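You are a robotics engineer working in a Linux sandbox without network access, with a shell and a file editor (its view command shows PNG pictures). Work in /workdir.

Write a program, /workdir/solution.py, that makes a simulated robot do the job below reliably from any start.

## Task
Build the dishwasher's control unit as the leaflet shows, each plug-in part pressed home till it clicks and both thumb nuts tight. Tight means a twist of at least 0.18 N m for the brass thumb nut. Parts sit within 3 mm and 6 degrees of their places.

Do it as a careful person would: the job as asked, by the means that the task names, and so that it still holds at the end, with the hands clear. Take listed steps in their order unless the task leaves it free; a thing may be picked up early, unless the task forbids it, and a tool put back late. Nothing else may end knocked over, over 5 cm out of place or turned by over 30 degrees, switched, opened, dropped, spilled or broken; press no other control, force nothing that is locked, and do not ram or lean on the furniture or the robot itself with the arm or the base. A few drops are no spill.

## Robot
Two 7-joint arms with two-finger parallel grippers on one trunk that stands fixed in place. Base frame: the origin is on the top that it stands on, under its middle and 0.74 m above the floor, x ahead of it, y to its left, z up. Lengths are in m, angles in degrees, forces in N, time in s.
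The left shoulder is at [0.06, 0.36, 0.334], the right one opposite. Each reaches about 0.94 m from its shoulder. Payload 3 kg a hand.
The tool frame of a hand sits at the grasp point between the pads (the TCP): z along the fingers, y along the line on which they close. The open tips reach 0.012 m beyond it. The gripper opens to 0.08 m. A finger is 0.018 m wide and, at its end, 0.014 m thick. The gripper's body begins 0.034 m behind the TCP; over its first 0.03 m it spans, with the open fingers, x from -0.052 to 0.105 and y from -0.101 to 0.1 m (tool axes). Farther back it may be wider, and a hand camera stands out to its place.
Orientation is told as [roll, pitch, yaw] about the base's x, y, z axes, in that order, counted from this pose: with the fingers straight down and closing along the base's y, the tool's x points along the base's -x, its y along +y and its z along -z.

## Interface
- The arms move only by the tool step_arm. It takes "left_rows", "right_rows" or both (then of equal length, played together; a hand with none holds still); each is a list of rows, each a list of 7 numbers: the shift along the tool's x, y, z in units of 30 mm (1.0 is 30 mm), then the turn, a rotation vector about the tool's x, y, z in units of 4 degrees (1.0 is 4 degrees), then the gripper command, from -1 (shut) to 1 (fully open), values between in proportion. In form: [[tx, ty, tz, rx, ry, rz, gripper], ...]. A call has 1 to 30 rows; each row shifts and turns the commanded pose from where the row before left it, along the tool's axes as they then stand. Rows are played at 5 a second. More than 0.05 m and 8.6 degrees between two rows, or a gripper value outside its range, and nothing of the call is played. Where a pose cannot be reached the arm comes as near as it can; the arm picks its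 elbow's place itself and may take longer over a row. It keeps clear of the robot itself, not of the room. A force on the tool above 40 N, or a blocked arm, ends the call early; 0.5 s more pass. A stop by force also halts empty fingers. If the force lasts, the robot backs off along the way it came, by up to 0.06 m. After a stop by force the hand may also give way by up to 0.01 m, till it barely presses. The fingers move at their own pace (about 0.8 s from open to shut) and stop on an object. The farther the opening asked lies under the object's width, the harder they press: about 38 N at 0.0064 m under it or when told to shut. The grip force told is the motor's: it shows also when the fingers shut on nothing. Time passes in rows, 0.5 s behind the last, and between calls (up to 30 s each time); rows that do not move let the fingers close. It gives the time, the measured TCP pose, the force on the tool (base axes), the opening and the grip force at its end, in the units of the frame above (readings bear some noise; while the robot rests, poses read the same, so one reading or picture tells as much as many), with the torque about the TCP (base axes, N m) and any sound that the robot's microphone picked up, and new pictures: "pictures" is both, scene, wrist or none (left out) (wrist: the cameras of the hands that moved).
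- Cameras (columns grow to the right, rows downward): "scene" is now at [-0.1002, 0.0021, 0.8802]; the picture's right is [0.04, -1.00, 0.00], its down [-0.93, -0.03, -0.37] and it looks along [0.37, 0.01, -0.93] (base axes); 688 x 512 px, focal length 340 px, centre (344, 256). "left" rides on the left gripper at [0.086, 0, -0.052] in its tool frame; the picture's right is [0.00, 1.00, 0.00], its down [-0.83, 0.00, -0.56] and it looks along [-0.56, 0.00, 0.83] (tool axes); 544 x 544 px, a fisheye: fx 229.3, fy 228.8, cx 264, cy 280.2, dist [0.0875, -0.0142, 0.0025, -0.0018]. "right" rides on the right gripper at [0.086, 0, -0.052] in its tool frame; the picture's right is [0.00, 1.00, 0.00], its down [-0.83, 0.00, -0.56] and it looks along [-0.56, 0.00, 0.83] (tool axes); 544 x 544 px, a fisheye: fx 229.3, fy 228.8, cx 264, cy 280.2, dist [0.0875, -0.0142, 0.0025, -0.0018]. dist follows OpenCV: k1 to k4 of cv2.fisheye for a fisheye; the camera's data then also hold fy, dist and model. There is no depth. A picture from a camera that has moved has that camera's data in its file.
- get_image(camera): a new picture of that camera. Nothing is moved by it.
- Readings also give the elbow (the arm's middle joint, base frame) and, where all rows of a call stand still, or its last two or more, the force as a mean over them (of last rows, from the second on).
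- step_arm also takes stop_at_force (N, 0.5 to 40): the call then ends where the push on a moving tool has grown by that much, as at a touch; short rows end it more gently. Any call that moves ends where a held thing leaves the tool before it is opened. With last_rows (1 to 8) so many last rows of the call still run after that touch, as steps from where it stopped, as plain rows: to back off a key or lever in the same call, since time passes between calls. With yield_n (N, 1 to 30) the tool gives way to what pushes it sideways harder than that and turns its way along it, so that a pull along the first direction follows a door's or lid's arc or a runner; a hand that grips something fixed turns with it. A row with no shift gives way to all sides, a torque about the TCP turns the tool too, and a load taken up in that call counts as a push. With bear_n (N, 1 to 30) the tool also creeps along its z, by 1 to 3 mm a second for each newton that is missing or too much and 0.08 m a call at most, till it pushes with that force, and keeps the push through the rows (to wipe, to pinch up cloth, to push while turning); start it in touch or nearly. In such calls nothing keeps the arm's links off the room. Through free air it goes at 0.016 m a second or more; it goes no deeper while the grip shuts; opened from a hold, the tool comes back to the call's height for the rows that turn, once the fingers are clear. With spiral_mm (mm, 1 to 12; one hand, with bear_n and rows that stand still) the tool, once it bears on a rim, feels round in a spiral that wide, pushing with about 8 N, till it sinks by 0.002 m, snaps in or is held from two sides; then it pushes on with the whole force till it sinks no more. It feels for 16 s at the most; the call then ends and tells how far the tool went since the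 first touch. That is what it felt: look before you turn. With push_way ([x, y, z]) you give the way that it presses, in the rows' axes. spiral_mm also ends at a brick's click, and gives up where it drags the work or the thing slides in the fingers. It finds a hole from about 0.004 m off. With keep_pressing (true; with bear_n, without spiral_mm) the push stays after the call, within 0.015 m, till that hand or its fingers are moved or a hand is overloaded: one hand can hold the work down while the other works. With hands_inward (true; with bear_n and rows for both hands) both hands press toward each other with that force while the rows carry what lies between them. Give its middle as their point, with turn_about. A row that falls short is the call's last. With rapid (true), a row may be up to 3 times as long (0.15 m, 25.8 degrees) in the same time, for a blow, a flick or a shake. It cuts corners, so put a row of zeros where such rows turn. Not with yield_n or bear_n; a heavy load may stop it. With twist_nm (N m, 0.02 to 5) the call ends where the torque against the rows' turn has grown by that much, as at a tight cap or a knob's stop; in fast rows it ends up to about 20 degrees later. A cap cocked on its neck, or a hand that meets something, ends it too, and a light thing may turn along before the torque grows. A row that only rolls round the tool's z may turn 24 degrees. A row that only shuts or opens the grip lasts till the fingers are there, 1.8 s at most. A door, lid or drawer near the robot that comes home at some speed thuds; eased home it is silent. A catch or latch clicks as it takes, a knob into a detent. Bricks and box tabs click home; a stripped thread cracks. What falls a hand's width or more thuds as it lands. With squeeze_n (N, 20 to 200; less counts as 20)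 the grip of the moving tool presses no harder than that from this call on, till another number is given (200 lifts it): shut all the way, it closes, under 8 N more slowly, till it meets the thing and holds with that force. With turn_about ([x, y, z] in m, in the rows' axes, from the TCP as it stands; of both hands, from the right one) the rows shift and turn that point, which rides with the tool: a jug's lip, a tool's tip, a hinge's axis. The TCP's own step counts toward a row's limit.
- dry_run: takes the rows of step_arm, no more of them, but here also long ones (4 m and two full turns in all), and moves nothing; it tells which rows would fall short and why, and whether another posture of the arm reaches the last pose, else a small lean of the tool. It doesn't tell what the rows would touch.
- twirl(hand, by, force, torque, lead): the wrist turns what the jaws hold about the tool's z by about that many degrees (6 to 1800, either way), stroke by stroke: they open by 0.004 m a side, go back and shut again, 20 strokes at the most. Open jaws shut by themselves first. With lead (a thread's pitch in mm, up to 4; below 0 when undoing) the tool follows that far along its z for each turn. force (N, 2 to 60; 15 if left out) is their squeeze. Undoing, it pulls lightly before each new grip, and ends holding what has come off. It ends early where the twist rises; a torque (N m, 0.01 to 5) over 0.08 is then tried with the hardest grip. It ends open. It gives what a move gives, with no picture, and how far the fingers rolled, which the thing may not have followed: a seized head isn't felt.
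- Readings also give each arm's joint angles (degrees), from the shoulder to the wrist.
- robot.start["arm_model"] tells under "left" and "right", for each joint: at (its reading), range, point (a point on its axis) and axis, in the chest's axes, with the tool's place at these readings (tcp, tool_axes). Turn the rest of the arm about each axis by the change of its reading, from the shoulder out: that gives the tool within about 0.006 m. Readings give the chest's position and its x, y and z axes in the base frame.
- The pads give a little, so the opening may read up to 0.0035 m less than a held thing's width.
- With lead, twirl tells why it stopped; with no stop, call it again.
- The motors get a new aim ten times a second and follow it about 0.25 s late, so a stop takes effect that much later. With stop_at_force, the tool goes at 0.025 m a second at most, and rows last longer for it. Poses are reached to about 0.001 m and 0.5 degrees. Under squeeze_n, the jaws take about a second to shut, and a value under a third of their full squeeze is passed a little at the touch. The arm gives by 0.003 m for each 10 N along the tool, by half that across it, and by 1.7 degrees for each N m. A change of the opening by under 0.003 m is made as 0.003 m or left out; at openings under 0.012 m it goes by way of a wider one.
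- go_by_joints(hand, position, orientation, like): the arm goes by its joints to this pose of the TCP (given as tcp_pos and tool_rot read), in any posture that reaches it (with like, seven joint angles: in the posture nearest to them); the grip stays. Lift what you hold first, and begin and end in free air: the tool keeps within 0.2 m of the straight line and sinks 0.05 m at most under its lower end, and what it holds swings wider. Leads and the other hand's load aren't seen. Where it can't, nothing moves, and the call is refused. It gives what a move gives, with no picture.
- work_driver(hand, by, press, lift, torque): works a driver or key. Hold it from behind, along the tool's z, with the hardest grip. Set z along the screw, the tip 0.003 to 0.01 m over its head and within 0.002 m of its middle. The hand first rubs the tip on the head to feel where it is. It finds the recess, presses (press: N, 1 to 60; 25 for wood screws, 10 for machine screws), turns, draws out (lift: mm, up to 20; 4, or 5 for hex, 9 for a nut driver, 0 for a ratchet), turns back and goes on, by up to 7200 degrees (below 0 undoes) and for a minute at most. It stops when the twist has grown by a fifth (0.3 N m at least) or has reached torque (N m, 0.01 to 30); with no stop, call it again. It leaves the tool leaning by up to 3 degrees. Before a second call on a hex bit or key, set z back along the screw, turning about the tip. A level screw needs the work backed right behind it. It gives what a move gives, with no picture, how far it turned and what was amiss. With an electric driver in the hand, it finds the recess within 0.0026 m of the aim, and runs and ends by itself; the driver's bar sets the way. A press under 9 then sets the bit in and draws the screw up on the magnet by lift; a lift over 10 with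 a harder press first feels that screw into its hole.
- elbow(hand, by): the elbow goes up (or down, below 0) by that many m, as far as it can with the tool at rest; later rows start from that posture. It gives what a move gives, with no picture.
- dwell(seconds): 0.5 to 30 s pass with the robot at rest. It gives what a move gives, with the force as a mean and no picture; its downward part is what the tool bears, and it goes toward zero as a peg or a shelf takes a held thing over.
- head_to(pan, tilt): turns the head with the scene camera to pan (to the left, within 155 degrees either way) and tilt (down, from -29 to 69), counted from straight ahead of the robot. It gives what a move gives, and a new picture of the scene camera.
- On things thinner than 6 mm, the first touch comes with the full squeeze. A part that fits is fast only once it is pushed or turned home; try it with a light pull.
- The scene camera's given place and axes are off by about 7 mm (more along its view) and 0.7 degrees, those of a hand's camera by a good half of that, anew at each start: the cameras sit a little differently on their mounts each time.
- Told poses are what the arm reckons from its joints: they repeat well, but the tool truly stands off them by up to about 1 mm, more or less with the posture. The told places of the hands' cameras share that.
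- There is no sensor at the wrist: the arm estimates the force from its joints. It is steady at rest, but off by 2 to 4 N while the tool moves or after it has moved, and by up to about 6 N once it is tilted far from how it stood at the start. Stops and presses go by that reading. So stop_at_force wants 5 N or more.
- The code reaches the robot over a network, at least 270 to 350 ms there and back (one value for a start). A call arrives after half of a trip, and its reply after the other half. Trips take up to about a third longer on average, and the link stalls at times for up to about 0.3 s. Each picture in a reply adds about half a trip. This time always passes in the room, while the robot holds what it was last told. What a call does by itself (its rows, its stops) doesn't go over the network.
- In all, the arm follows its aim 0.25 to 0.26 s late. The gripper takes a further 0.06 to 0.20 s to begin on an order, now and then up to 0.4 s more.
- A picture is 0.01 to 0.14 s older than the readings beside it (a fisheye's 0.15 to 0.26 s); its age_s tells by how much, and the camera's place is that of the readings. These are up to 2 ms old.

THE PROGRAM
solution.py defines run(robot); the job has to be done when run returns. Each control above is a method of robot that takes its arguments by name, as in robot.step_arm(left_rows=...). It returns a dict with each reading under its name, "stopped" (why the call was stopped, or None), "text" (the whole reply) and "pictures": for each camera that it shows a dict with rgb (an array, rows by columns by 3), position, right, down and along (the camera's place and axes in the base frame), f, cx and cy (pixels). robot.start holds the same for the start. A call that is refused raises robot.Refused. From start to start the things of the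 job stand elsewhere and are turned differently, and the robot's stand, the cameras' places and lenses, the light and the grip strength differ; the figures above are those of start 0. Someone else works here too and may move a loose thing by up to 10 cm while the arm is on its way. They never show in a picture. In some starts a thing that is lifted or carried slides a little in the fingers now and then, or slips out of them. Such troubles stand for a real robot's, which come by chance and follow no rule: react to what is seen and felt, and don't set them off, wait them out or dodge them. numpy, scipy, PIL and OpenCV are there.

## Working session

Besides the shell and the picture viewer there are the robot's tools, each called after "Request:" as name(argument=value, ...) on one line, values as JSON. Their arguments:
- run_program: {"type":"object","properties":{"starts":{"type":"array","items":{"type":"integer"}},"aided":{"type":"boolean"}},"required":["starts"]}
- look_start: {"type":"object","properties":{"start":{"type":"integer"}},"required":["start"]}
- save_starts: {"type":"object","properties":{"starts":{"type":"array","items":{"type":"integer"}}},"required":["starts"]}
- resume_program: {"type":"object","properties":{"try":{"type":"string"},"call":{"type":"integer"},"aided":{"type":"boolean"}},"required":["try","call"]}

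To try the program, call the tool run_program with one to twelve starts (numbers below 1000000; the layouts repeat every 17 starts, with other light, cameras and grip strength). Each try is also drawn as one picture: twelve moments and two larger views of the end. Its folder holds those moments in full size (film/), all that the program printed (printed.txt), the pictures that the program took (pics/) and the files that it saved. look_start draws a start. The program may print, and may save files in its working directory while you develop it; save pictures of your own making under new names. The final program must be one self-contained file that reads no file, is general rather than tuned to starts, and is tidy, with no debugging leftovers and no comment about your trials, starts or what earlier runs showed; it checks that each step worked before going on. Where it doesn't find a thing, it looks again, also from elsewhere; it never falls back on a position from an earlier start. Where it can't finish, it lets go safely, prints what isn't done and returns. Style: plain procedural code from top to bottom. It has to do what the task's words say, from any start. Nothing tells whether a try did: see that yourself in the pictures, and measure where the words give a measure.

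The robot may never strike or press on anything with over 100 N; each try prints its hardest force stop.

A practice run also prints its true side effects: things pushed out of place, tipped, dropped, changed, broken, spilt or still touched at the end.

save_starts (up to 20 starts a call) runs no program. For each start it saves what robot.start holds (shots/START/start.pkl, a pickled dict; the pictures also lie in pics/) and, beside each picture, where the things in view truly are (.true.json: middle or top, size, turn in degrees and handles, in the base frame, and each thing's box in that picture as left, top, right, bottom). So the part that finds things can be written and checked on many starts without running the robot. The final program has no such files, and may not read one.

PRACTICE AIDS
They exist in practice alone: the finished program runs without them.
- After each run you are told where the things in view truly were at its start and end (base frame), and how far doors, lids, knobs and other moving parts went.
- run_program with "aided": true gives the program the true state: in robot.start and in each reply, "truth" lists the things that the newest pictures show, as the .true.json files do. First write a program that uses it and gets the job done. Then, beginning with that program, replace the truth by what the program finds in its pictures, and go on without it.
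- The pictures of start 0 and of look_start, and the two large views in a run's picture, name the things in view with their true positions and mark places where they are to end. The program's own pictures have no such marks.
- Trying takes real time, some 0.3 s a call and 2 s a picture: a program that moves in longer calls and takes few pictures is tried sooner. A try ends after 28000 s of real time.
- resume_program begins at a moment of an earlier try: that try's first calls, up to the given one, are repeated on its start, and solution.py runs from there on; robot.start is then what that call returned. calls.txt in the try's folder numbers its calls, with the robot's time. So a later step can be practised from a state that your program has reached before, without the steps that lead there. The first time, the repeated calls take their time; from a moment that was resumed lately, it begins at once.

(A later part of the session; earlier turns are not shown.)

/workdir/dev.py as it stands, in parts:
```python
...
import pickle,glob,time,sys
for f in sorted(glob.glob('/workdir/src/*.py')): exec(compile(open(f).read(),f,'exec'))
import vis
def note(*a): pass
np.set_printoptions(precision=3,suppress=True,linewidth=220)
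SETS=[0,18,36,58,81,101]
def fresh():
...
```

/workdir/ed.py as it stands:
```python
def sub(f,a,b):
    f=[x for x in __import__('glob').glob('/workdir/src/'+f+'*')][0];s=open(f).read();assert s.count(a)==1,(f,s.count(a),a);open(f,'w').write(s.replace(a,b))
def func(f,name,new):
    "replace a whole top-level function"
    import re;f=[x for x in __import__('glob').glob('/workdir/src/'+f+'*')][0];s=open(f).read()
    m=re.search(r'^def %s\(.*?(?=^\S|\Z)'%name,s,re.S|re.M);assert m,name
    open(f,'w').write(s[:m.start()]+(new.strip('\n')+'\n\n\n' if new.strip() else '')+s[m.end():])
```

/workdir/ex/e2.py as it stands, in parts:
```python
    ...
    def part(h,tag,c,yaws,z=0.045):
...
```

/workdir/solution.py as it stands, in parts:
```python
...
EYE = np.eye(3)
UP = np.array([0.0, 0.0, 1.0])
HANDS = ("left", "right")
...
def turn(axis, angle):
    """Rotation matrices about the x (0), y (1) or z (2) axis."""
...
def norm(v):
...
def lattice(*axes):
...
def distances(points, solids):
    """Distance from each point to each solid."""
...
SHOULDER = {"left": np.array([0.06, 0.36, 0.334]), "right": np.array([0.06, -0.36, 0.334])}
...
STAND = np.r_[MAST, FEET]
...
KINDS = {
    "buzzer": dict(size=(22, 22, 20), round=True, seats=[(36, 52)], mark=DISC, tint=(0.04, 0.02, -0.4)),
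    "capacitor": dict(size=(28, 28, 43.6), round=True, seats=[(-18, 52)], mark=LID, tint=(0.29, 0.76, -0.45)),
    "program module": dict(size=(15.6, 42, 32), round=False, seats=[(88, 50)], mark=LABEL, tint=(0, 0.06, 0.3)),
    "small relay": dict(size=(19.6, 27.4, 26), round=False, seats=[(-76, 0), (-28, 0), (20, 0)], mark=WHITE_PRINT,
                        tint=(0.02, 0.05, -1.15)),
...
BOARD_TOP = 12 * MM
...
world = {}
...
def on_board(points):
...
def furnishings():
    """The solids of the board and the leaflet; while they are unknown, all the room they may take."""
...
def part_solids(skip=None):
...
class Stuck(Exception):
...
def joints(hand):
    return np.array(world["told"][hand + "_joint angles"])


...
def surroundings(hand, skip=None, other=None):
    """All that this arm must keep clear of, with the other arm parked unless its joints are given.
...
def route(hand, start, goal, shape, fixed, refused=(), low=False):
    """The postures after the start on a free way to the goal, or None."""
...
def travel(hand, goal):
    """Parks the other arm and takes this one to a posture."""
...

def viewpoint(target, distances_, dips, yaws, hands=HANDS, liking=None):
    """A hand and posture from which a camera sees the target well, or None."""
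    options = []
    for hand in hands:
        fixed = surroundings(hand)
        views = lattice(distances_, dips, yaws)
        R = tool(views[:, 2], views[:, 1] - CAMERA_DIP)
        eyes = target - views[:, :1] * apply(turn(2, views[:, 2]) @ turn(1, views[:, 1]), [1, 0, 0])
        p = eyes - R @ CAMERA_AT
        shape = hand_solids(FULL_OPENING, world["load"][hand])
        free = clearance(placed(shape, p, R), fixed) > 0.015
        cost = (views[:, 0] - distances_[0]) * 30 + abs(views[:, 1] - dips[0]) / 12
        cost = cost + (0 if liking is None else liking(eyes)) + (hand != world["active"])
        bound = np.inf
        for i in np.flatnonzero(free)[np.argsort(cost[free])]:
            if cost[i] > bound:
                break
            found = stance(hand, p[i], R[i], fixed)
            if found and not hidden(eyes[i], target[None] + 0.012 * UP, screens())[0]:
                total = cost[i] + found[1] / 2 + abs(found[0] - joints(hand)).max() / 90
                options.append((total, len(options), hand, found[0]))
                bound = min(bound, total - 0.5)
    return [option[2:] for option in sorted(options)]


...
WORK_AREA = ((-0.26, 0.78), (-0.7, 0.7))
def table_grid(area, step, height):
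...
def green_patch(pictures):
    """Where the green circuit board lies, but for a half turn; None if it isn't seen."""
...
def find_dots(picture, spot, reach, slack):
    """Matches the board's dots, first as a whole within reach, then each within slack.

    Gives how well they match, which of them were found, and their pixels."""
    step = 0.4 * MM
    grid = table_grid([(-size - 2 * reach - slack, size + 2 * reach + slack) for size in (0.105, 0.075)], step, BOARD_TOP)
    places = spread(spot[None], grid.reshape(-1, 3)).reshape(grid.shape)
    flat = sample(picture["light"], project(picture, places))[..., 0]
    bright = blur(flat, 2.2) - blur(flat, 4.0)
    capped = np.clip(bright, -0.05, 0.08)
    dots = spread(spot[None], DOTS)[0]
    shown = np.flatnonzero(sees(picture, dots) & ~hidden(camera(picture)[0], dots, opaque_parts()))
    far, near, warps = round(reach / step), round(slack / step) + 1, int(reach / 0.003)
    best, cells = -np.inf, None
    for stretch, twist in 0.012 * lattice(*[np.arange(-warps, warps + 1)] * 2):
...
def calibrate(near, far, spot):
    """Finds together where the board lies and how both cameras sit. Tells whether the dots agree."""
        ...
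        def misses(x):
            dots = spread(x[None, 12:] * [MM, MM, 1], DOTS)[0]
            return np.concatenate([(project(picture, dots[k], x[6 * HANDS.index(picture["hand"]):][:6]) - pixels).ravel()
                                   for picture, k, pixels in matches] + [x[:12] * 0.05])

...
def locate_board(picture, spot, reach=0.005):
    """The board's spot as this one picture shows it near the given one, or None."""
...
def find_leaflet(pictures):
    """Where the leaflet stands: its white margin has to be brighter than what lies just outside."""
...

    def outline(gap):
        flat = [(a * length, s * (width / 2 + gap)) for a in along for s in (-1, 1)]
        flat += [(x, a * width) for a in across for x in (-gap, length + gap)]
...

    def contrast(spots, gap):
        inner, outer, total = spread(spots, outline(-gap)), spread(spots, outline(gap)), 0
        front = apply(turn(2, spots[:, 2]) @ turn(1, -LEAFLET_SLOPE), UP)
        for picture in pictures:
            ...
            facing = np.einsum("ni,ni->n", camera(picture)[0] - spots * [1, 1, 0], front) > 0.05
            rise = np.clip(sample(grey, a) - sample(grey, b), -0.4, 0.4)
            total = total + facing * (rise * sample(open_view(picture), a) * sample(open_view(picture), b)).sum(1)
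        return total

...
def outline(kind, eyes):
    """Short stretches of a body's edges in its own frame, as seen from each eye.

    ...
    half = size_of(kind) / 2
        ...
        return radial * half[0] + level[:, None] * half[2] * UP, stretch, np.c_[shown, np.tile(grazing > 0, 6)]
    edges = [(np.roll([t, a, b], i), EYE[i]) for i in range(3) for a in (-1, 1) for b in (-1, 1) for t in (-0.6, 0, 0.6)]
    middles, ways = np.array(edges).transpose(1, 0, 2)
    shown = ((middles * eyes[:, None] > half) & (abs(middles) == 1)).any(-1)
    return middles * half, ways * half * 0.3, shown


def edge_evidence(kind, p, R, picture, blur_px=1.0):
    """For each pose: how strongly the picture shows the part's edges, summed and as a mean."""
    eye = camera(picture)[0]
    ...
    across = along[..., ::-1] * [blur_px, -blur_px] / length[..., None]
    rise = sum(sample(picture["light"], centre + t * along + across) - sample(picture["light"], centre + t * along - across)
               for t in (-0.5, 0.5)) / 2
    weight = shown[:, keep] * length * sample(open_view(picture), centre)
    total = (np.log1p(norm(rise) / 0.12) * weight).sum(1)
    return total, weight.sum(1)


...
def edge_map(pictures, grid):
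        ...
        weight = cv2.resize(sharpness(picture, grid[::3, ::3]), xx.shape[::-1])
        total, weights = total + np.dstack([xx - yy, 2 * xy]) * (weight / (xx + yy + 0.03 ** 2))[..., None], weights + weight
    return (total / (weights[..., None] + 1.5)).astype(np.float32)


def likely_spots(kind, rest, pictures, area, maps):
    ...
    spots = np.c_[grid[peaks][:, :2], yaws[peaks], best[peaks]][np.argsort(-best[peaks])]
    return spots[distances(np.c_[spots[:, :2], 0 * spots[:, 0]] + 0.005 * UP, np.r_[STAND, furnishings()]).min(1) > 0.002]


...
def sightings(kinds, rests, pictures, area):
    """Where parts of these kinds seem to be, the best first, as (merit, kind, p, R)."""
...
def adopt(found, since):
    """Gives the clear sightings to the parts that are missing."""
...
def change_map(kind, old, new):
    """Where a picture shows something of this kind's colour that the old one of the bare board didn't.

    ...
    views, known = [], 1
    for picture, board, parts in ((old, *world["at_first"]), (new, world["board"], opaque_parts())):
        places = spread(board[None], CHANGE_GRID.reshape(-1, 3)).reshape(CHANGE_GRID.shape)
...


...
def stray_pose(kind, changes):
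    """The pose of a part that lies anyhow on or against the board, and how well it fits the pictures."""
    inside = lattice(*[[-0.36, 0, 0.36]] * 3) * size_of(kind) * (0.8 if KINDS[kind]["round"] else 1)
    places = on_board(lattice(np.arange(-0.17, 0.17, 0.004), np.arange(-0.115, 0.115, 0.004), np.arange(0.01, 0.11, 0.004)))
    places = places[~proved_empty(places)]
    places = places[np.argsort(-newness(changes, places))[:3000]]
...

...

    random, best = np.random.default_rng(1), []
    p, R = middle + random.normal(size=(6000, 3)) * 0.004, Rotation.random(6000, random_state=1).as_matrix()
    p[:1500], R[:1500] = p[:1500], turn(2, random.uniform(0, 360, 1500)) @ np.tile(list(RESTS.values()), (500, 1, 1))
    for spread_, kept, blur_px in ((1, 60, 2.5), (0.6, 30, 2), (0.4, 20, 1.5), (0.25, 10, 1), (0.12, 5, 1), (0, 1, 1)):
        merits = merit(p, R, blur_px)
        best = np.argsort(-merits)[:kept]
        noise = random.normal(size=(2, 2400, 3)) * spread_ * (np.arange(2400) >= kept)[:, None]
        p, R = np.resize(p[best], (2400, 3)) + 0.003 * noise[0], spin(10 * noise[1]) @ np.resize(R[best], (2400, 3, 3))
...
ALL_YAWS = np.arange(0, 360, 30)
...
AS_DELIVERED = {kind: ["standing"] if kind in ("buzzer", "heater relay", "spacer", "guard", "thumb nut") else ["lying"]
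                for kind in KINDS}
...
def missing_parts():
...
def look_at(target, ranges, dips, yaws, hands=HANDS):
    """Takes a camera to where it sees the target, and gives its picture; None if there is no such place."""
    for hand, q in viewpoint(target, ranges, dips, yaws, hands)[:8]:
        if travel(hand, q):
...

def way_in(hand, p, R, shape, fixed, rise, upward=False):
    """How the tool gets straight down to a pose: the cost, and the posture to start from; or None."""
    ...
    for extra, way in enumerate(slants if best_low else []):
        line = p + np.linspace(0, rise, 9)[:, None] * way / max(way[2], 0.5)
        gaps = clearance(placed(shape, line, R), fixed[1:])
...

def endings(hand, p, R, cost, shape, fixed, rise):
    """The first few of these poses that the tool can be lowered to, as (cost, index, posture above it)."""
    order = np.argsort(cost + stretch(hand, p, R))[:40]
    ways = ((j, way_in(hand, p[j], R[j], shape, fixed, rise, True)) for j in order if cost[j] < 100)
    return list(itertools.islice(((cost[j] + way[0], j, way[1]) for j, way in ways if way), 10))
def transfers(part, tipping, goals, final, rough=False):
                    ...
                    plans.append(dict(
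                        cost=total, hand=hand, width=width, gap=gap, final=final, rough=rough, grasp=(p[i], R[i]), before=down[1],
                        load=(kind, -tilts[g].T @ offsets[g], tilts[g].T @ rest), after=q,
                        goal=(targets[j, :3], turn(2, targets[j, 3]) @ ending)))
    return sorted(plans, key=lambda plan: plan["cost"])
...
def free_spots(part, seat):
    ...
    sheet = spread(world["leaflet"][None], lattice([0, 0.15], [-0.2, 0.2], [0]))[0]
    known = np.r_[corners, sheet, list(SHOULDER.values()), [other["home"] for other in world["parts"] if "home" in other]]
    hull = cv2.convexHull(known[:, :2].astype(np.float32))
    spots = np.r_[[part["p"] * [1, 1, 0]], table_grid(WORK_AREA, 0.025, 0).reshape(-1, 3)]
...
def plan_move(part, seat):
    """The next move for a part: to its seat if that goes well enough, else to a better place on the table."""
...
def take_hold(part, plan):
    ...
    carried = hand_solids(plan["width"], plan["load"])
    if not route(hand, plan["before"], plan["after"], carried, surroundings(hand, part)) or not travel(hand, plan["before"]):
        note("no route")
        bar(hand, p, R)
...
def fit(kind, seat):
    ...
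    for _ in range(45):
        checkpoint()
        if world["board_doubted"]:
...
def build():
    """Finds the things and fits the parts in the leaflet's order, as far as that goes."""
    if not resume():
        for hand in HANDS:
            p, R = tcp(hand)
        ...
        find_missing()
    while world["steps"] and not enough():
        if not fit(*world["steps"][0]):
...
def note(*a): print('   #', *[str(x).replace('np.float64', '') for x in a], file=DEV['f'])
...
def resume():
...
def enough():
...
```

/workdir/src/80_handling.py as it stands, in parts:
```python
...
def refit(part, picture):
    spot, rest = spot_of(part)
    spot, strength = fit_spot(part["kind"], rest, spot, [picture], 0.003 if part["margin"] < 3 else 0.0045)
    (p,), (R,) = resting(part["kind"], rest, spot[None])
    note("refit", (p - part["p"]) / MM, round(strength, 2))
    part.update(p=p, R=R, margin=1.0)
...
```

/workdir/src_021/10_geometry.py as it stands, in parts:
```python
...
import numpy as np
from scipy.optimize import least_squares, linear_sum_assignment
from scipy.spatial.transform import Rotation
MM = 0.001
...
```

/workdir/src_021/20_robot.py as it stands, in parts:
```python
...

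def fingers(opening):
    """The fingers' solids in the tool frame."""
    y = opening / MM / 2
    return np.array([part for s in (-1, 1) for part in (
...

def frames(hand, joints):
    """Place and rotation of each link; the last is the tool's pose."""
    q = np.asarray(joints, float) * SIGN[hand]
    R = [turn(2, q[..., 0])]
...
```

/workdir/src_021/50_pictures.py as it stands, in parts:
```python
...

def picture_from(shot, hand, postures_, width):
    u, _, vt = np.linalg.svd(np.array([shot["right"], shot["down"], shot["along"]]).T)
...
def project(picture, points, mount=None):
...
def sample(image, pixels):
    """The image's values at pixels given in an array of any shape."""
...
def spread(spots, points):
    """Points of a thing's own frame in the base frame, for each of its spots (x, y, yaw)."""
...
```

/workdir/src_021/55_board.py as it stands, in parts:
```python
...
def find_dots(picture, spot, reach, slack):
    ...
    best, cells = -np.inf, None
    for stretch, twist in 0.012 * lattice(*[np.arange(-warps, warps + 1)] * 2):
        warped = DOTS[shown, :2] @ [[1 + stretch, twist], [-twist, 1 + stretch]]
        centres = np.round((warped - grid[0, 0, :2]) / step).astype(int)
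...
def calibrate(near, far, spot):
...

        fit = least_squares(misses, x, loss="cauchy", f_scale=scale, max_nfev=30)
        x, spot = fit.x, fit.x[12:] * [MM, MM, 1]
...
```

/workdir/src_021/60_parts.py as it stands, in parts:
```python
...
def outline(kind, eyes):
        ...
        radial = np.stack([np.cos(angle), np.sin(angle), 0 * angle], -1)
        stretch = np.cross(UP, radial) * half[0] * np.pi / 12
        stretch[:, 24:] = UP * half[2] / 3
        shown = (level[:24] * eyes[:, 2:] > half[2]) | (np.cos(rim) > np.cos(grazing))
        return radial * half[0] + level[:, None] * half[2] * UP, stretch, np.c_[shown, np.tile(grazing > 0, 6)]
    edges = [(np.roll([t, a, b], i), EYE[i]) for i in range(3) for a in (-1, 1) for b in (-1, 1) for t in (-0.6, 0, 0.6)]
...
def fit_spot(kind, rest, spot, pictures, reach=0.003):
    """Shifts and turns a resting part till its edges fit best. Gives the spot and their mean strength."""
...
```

```bash
cd /workdir
cat > fix2.py <<'EOF'
from ed import *
sub('55','''    grid = table_grid([(-size - 2 * reach - slack, size + 2 * reach + slack) for size in (0.105, 0.075)], step, BOARD_TOP)
''','''    area = [(-size - 2 * reach - slack, size + 2 * reach + slack) for size in (0.105, 0.075)]
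    grid = table_grid(area, step, BOARD_TOP)
''')
sub('55','''            return np.concatenate([(project(picture, dots[k], x[6 * HANDS.index(picture["hand"]):][:6]) - pixels).ravel()
''','''            mounts = {"left": x[:6], "right": x[6:12]}
            return np.concatenate([(project(picture, dots[k], mounts[picture["hand"]]) - pixels).ravel()
''')
sub('55','    def outline(gap):\n','    def margin(gap):\n')
sub('55','spread(spots, outline(-gap)), spread(spots, outline(gap)), 0','spread(spots, margin(-gap)), spread(spots, margin(gap)), 0')
sub('55','            rise = np.clip(sample(grey, a)','            jump = np.clip(sample(grey, a)')
sub('55','facing * (rise * sample','facing * (jump * sample')
sub('60','''    edges = [(np.roll([t, a, b], i), EYE[i]) for i in range(3) for a in (-1, 1) for b in (-1, 1) for t in (-0.6, 0, 0.6)]
''','''    edges = [(np.roll([t, a, b], i), EYE[i])
             for i in range(3) for a in (-1, 1) for b in (-1, 1) for t in (-0.6, 0, 0.6)]
''')
sub('60','''    rise = sum(sample(picture["light"], centre + t * along + across) - sample(picture["light"], centre + t * along - across)
               for t in (-0.5, 0.5)) / 2
''','''    jump = sum(sample(picture["light"], centre + t * along + across)
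               - sample(picture["light"], centre + t * along - across) for t in (-0.5, 0.5)) / 2
''')
sub('60','np.log1p(norm(rise) / 0.12)','np.log1p(norm(jump) / 0.12)')
sub('60','''        total, weights = total + np.dstack([xx - yy, 2 * xy]) * (weight / (xx + yy + 0.03 ** 2))[..., None], weights + weight
''','''        total = total + np.dstack([xx - yy, 2 * xy]) * (weight / (xx + yy + 0.03 ** 2))[..., None]
        weights = weights + weight
''')
sub('60','''    return spots[distances(np.c_[spots[:, :2], 0 * spots[:, 0]] + 0.005 * UP, np.r_[STAND, furnishings()]).min(1) > 0.002]
''','''    places = np.c_[spots[:, :2], np.full(len(spots), 0.005)]
    return spots[distances(places, np.r_[STAND, furnishings()]).min(1) > 0.002]
''')
sub('60','''    """For each pose: how strongly the picture shows the part's edges, summed and as a mean."""''','''    """For each pose: how strongly the picture shows the part's edges, summed along them, and their length."""''')
sub('62','''    places = on_board(lattice(np.arange(-0.17, 0.17, 0.004), np.arange(-0.115, 0.115, 0.004), np.arange(0.01, 0.11, 0.004)))
''','''    places = on_board(lattice(*(np.arange(*span, 0.004) for span in ((-0.17, 0.17), (-0.115, 0.115), (0.01, 0.11)))))
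''')
sub('62','    random, best = np.random.default_rng(1), []\n','    random = np.random.default_rng(1)\n')
sub('62','''    p[:1500], R[:1500] = p[:1500], turn(2,''','''    R[:1500] = turn(2,''')
sub('62','for spread_, kept,','for scatter, kept,')
sub('62','* spread_ *','* scatter *')
sub('70','''                        cost=total, hand=hand, width=width, gap=gap, final=final, rough=rough, grasp=(p[i], R[i]), before=down[1],
                        load=(kind, -tilts[g].T @ offsets[g], tilts[g].T @ rest), after=q,
''','''                        cost=total, hand=hand, width=width, gap=gap, final=final, rough=rough, grasp=(p[i], R[i]),
                        before=down[1], after=q, load=(kind, -tilts[g].T @ offsets[g], tilts[g].T @ rest),
''')
sub('70','''    known = np.r_[corners, sheet, list(SHOULDER.values()), [other["home"] for other in world["parts"] if "home" in other]]
''','''    homes = [other["home"] for other in world["parts"] if "home" in other]
    known = np.r_[corners, sheet, list(SHOULDER.values()), homes]
''')
sub('70','def way_in(hand, p, R, shape, fixed, rise, upward=False):','def way_in(hand, p, R, shape, fixed, height, upward=False):')
sub('70','np.linspace(0, rise, 9)','np.linspace(0, height, 9)')
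sub('70','def endings(hand, p, R, cost, shape, fixed, rise):','def endings(hand, p, R, cost, shape, fixed, height):')
sub('70','shape, fixed, rise, True))','shape, fixed, height, True))')
sub('80','''    if not route(hand, plan["before"], plan["after"], carried, surroundings(hand, part)) or not travel(hand, plan["before"]):
''','''    onward = route(hand, plan["before"], plan["after"], carried, surroundings(hand, part))
    if not onward or not travel(hand, plan["before"]):
''')
sub('40','''def viewpoint(target, distances_, dips, yaws, hands=HANDS, liking=None):
    """A hand and posture from which a camera sees the target well, or None."""''','''def viewpoints(target, ranges, dips, yaws, hands):
    """The hands and postures from which a camera sees the target well, the best first."""''')
sub('40','views = lattice(distances_, dips, yaws)','views = lattice(ranges, dips, yaws)')
sub('40','''        cost = (views[:, 0] - distances_[0]) * 30 + abs(views[:, 1] - dips[0]) / 12
        cost = cost + (0 if liking is None else liking(eyes)) + (hand != world["active"])
''','''        cost = (views[:, 0] - ranges[0]) * 30 + abs(views[:, 1] - dips[0]) / 12 + (hand != world["active"])
''')
sub('65','in viewpoint(target,','in viewpoints(target,')
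sub('50','def picture_from(shot, hand, postures_, width):','def picture_from(shot, hand, angles, width):')
s=open('src/50_pictures.py').read().replace('postures_','angles');open('src/50_pictures.py','w').write(s)
EOF
python3 fix2.py; grep -n "viewpoint(" src/*.py
cat > final.py <<'EOF'
"strips the development hooks: src -> solution.py"
import glob,re,ast
s=''.join(open(f).read() for f in sorted(glob.glob('/workdir/src/*.py')))
s=re.sub(r'^ *(note\(.*\)|checkpoint\(\))\n','',s,flags=re.M)
a=s.index('    if not resume():\n');b=s.index('    while world["steps"] and not enough():')
body=s[a:b].split('\n')[1:]
s=s[:a]+'\n'.join(l[4:] for l in body)+s[b:].replace(' and not enough()','')
s=re.sub(r'\n+(# -{20})',r'\n\n\n\1',s).rstrip('\n')+'\n'
ast.parse(s)
for w in ('note(','checkpoint','resume(','enough(','open(','pickle','cfg'): assert not re.search(r'(?<![a-z_])'+re.escape(w),s),w
open('/workdir/solution.py','w').write(s);print(len(s.split('\n')),'lines; longest',max(map(len,s.split('\n'))))
EOF
python3 final.py; python3 -m pyflakes solution.py 2>&1 | head
python3 - <<'EOF'
import ast,builtins,symtable,re
s=open('/workdir/solution.py').read()
t=symtable.symtable(s,'s','exec');G={x.get_name() for x in t.get_symbols() if x.is_assigned() or x.is_imported() or x.is_namespace()}
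def walk(t,path):
    for x in t.get_symbols():
        n=x.get_name()
        if x.is_global() and n not in G and not hasattr(builtins,n): print('undefined',path,n)
        if t.get_type()=='function' and x.is_local() and n in G: print('shadows',path,n)
        if t.get_type()=='function' and x.is_local() and not x.is_referenced() and n not in('_','.0') and not any(n in c.get_identifiers() or any(n in d.get_identifiers() for d in c.get_children()) for c in t.get_children()): print('unused',path,n)
    for c in t.get_children(): walk(c,path+'/'+c.get_name())
walk(t,'')
for g in G:
    if len(re.findall(r'\b%s\b'%g,s))<2: print('unused global',g)
EOF
sed -n '/^def build/,$p' solution.py
```

```text
2122 lines; longest 120
python3.13: No module named pyflakes
shadows /turn a
shadows /norm v
shadows /apply v
shadows /heading v
shadows /separation a
shadows /separation b
shadows /separation u
shadows /separation v
shadows /clearance a
shadows /clearance b
shadows /tool yaw
shadows /fingers opening
shadows /fingers y
unused /fingers y
shadows /fingers part
shadows /frames joints
shadows /arm_solids joints
unused /arm_solids poses
shadows /folding joints
shadows /postures v
shadows /size_of kind
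shadows /extent kind
shadows /shape_of kind
shadows /shape_of yaw
shadows /seat_pose kind
unused /part_solids skip
shadows /part_solids part
unused /stance within
unused /low_waypoints fixed
unused /low_waypoints R
unused /low_waypoints inward
shadows /route/is_open/genexpr a
shadows /route/is_open/genexpr b
shadows /picture_from u
shadows /project v
shadows /open_view v
shadows /find_dots stretch
shadows /find_dots a
shadows /find_dots b
shadows /find_dots v
shadows /calibrate x
unused /calibrate reach
unused /calibrate slack
shadows /calibrate fit
shadows /calibrate/misses x
unused /calibrate/misses dots
unused /calibrate/misses mounts
shadows /locate_board yaw
shadows /locate_board fit
shadows /locate_board/misses x
unused /find_leaflet/margin gap
shadows /find_leaflet/margin a
shadows /find_leaflet/margin x
shadows /find_leaflet/contrast a
shadows /find_leaflet/contrast b
shadows /any_rest kind
shadows /outline kind
shadows /outline stretch
shadows /outline a
shadows /outline b
shadows /edge_evidence kind
shadows /edge_map/genexpr a
shadows /edge_map/genexpr b
shadows /likely_spots kind
shadows /likely_spots yaw
shadows /resting kind
unused /clearest p
shadows /tint_miss kind
shadows /colour_miss kind
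shadows /fit_spot kind
unused /fit_spot/strength spots
unused /fit_spot/strength blur_px
shadows /top_evidence kind
shadows /spot_of part
shadows /sightings kind
shadows /is_wanted kind
shadows /is_wanted/genexpr part
shadows /adopt kind
shadows /adopt part
shadows /adopt/genexpr part
shadows /adopt/lambda part
shadows /look_alikes kind
shadows /look_alikes yaw
shadows /look_alikes/genexpr yaw
shadows /read_top part
shadows /read_top kind
unused /read_top others
shadows /change_map kind
shadows /stray_pose kind
unused /stray_pose/merit blur_px
shadows /loose_parts part
shadows /missing_parts part
shadows /missing_kinds part
unused /pictures_since number
shadows /in_plain_sight part
shadows /look part
shadows /survey x
shadows /survey y
shadows /survey yaw
shadows /look_around yaw
shadows /set_board part
shadows /take_stock yaw
shadows /search_table x
shadows /search_everywhere kind
shadows /search_board part
shadows /find_missing kind
shadows /find_missing part
shadows /find_missing/needed part
shadows /inspect part
shadows /is_upright part
shadows /grips kind
shadows /askew kind
unused /crowding shape
unused /crowding R
unused /crowding near
shadows /closings part
shadows /closings yaw
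shadows /transfers part
shadows /transfers kind
shadows /transfers yaw
shadows /rise_for kind
shadows /plan_fitting part
shadows /plan_fitting kind
shadows /plan_fitting/goals yaw
shadows /free_spots part
unused /free_spots hull
unused /free_spots above_seat
shadows /free_spots x
shadows /free_spots y
shadows /table_goals part
shadows /table_goals yaw
shadows /plan_staging part
shadows /plan_shifting part
shadows /plan_move part
shadows /refit part
unused /refit strength
shadows /take_hold part
shadows /set_down part
shadows /plug_in part
shadows /slip_over part
shadows /screw_on part
unused /screw_on part
shadows /put_in part
shadows /put_in kind
shadows /put_in yaw
shadows /put_aside part
shadows /put_aside yaw
shadows /move part
shadows /plan_rescue part
shadows /fit kind
shadows /fit part
shadows /fit/lambda part
unused /build R
shadows /build kind
shadows /run kind
shadows /run/genexpr kind
unused global run
unused global linear_sum_assignment
def build():
    """Finds the things and fits the parts in the leaflet's order, as far as that goes."""
    for hand in HANDS:
        p, R = tcp(hand)
        glide(hand, np.r_[p[:2], max(p[2], 0.33)])
    if not take_stock():
        raise Stuck("the board and the leaflet can't be found")
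    find_missing()
    while world["steps"]:
        kind, seat = world["steps"][0]
        if not fit(kind, seat):
            raise Stuck(f"the {kind} can't be found or fitted")
        print(f"Fitted the {kind} at {world['told']['time_s']:.0f} s.")
        world["steps"].pop(0)


def withdraw():
    """Sets down what a hand still holds right below it, lets go and takes both hands away."""
    for hand in HANDS:
        if world["load"][hand]:
            world["load"][hand] = None
            glide(hand, tcp(hand)[0] * [1, 1, 0] + 0.013 * UP, step=0.005, stop_at_force=TOUCH)
            set_fingers(hand, min(opening(hand) + 0.01, FULL_OPENING))
        if tcp(hand)[0][2] < world["in_air"][hand][0][2] - 0.005:
            rise(hand, stop_at_force=TOUCH)
    world["bumps"] = 0
    for hand in sorted(HANDS, key=lambda hand: hand != world["active"]):
        park(hand)


def run(robot):
    world.clear()
    world.update(robot=robot, told=dict(robot.start), board=None, leaflet=None, active="left", pictures=[], taken=0,
                 barred=[], empty=[], missed=[], searches=0, bumps=0, board_doubted=False, doubts=[],
                 random=np.random.default_rng(1), load={hand: None for hand in HANDS},
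                 grip={hand: 1.0 for hand in HANDS}, mount={hand: np.zeros(6) for hand in HANDS})
    world.update(aim={hand: tcp(hand) for hand in HANDS}, in_air={hand: tcp(hand) for hand in HANDS})
    world["steps"] = [(kind, seat) for kind in KINDS for seat in KINDS[kind]["seats"]]
    world["parts"] = [dict(kind=kind, state="missing") for kind, _ in world["steps"]]
    try:
        build()
    except (Stuck, robot.Refused) as reason:
        print(f"Stopped: {reason}.")
    withdraw()
    for doubt in world["doubts"]:
        print(f"Not sure: {doubt}.")
    if world["steps"]:
        print("Not done:", ", ".join(kind for kind, _ in world["steps"]))
    else:
        print("All parts are fitted.")
```

```bash
cd /workdir
cat > fix3.py <<'EOF'
from ed import *
import re
sub('10','import least_squares, linear_sum_assignment','import least_squares')
sub('80','''    spot, strength = fit_spot(part["kind"], rest, spot, [picture], 0.003 if part["margin"] < 3 else 0.0045)''','''    spot, _ = fit_spot(part["kind"], rest, spot, [picture], 0.003 if part["margin"] < 3 else 0.0045)''')
sub('80','(p - part["p"]) / MM, round(strength, 2))','(p - part["p"]) / MM)')
s=open('src/55_board.py').read()
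s=s.replace('fit = least_squares','result = least_squares').replace('fit.x','result.x').replace('fit.fun','result.fun').replace('for stretch, twist in','for growth, twist in').replace('[[1 + stretch, twist], [-twist, 1 + stretch]]','[[1 + growth, twist], [-twist, 1 + growth]]')
open('src/55_board.py','w').write(s)
s=open('src/60_parts.py').read()
s=s.replace('        stretch = np.cross','        halves = np.cross').replace('stretch[:, 24:]','halves[:, 24:]').replace('* UP, stretch, np.c_','* UP, halves, np.c_')
open('src/60_parts.py','w').write(s)
s=open('src/20_robot.py').read()
s=s.replace('def fingers(opening):','def fingers(width):').replace('y = opening / MM / 2','y = width / MM / 2')
s=s.replace('def frames(hand, joints)','def frames(hand, angles)').replace('np.asarray(joints, float)','np.asarray(angles, float)').replace('hand, joints','hand, angles')
open('src/20_robot.py','w').write(s)
EOF
python3 fix3.py; python3 final.py; grep -n "joints" src/20_robot.py; cat cp.py | head -30; ls runs/019 runs/021; ls runs/021/*/ | head -30
```

```text
2122 lines; longest 120
"load a dev checkpoint into world, with a Fake robot"
exec(open('/workdir/shot.py').read())
from fake import Fake
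def cp(run,call,pics=False):
    f=max(f for f in glob.glob(f'/workdir/runs/{run}/cp/*.pkl') if int(f[-8:-4])<=call)
    w,shots,_=pickle.load(open(f,'rb'));fresh();numbers=w.pop('pictures');world.update(w);world['pictures']=[]
    world.setdefault('random',np.random.default_rng(1));world.setdefault('empty',[]);world.setdefault('in_air',dict(world['aim']));F=Fake(globals(),0);F.t=dict(world['told']);world['robot']=F
    for n in numbers if pics else []:
        r=pickle.load(open(shots[n],'rb'));p=picture_from(r['shot'],r['hand'],r['q'],r['w']);p['number']=n;world['pictures'].append(p)
    return world['steps'][0]ls: cannot access 'runs/019': No such file or directory
ls: cannot access 'runs/021': No such file or directory
ls: cannot access 'runs/021/*/': No such file or directory
```

```bash
cd /workdir; ls runs | tail -14; cat shot.py | head -30; d=$(ls -d runs/021*|tail -1); ls $d; grep -n "stray" $d/log.txt | head -5 | cut -c1-220
```

```text
017_start52
017_start53
018_start21
018_start50
018_start53
019_start22
019_start25
019_start27
019_start28
019_start57
019_start67
020_start25
021_start41
021_start47
"helpers to look at the pictures that a dev run saved"
exec(open('/workdir/dev.py').read())
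import dev_draw
def rec(run,n):
    r=pickle.load(open(f'/workdir/runs/{run}/shots/{n:03d}.pkl','rb'));fresh()
    world.update(parts=r['parts'],board=r['board'],leaflet=r['leaflet'],mount=r['mount'])
    h=r['hand'];world['load'][h]=r['load'];world['told']={h+'_tcp_pos':r['tcp'][0],h+'_tool_rot':Rotation.from_matrix(r['tcp'][1]@DOWNWARD).as_euler('xyz',degrees=True),h+'_grip_width':r['w']}
    r['p']=picture_from(r['shot'],r['hand'],r['q'],r['w']);eye,ax=camera(r['p'])
    r['cam']=dict(r['shot'],position=eye,right=ax[:,0],down=ax[:,1],along=ax[:,2]);return r
def zoom(r,c=None,size=.08,N=320,solids=None,text=''):
    "pinhole crop about a point, with solids drawn in"
    cam=r['cam'];c=r['tcp'][0]+r['tcp'][1][:,2]*.012 if c is None else np.array(c,float)
    d=c-cam['position'];D=norm(d);d=d/D;u=cam['right']-d*(d@cam['right']);u/=norm(u);v=np.cross(d,u)
    im=np.ascontiguousarray(vis.gain(vis.plane(cam,c,u,v,N,N,size/N),99.7,.7))
    if solids is not None: dev_draw.draw(im,dict(position=cam['position'],right=u,down=v,along=d,f=D*N/size,cx=N/2,cy=N/2),solids)
    return vis.label(im,text)
def held(r):
    k,o,t=r['load'];p,R=r['tcp'];return placed(shape_of(k,0),p+R@o,R@t)
calls.txt
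cp
film
film.png
log.txt
pics
printed.txt
shots
solution.py
swings.txt
166:   # stray capacitor [ 0.334 -0.029  0.04 ] [-0.01 -0.    1.  ] 3.13 0.64 [34, 35, 36, 37, 38, 39, 40, 41, 42, 43]
555:   # stray small relay [ 0.277 -0.056  0.033] [0.04 0.01 1.  ] 2.92 0.68 [87, 88, 89, 90, 91, 92, 93, 94, 95, 96]
737:   # stray yellow fuse [ 0.212 -0.031  0.025] [-0.02 -0.    1.  ] 3.59 0.72 [117, 118, 119, 120, 121, 122, 123, 124, 125, 126]
941:   # stray blue jumper [ 0.21  -0.089  0.02 ] [-0.73  0.69 -0.03] 3.61 0.82 [149, 150, 151, 152, 153, 154, 155, 156, 157, 158]
1286:   # stray guard [ 0.191 -0.022  0.016] [ 0.01 -0.15  0.99] 2.24 0.59 [194, 195, 196, 197, 198, 199, 200, 201, 202, 203]
```

```bash
cd /workdir; export OMP_NUM_THREADS=1
cat > smoke.py <<'EOF'
import glob,pickle,sys,numpy as np,time
src=open('/workdir/solution.py').read() if sys.argv[1]=='new' else ''.join(open(f).read() for f in sorted(glob.glob('/workdir/src_021/*.py')))+'\ndef note(*a): pass\n'
exec(src);np.set_printoptions(precision=4,suppress=True)
run_='021_start41'
def pic(n):
    r=pickle.load(open(f'runs/{run_}/shots/{n:03d}.pkl','rb'));p=picture_from(r['shot'],r['hand'],r['q'],r['w']);p['number']=n;return p,r
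world.update(board=np.zeros(3),leaflet=None,parts=[dict(kind=k,state='missing') for k in KINDS for s in KINDS[k]['seats']],mount={h:np.zeros(6) for h in HANDS},load={h:None for h in HANDS},empty=[],missed=[],active='left',barred=[],random=np.random.default_rng(1))
far=[pic(n)[0] for n in range(14)];near=[pic(n)[0] for n in range(14,24)]
world['leaflet']=find_leaflet(far);b=green_patch(far);world['board']=b;print(world['leaflet'],b,calibrate(near,far,b),world['board'])
adopt(sightings(KINDS,AS_DELIVERED.get,far+near,WORK_AREA),0);print(np.array([p.get('p',np.zeros(3)) for p in world['parts']]).sum(0),len(missing_parts()))
world['at_first']=world['board'],part_solids();print(locate_board(near[0],world['board']))
r=pic(34)[1];world['told']={h+'_joint angles':r['q'][h] for h in HANDS}
pl=plan_move(world['parts'][0],(36,52));print(pl['cost'],pl['before'],len(viewpoints(world['parts'][0]['p'],(.2,.25),(70,80),ALL_YAWS,HANDS) if sys.argv[1]=='new' else viewpoint(world['parts'][0]['p'],(.2,.25),(70,80),ALL_YAWS,HANDS)))
world['parts']=r['parts'];new=[pic(n)[0] for n in range(34,44)]
pairs=[(min(near,key=lambda o:abs(o['joints']-p['joints']).max()+999*(o['hand']!=p['hand'])),p) for p in new]
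print(stray_pose('capacitor',[(n,change_map('capacitor',o,n)) for o,n in pairs])[::2])
EOF
(python3 smoke.py old > /tmp/o.txt 2>&1 &  python3 smoke.py new > /tmp/n.txt 2>&1; wait); cat /tmp/n.txt; diff /tmp/o.txt /tmp/n.txt && echo SAME; cp solution.py final_a.py
```

```text
[ 0.5218 -0.0272  0.9   ] [  0.1775   0.0155 102.    ] True [  0.1801   0.0114 281.9854]
[ 5.5334 -0.351   0.1817] 0
[  0.1804   0.0114 281.9975]
1.5169413910818805 [ 61.5881  25.9217  10.0529 123.8273  -8.5504  30.8792  48.    ] 23
(array([ 0.1459, -0.0591,  0.023 ]), np.float64(1.9995518323897818))
SAME
```

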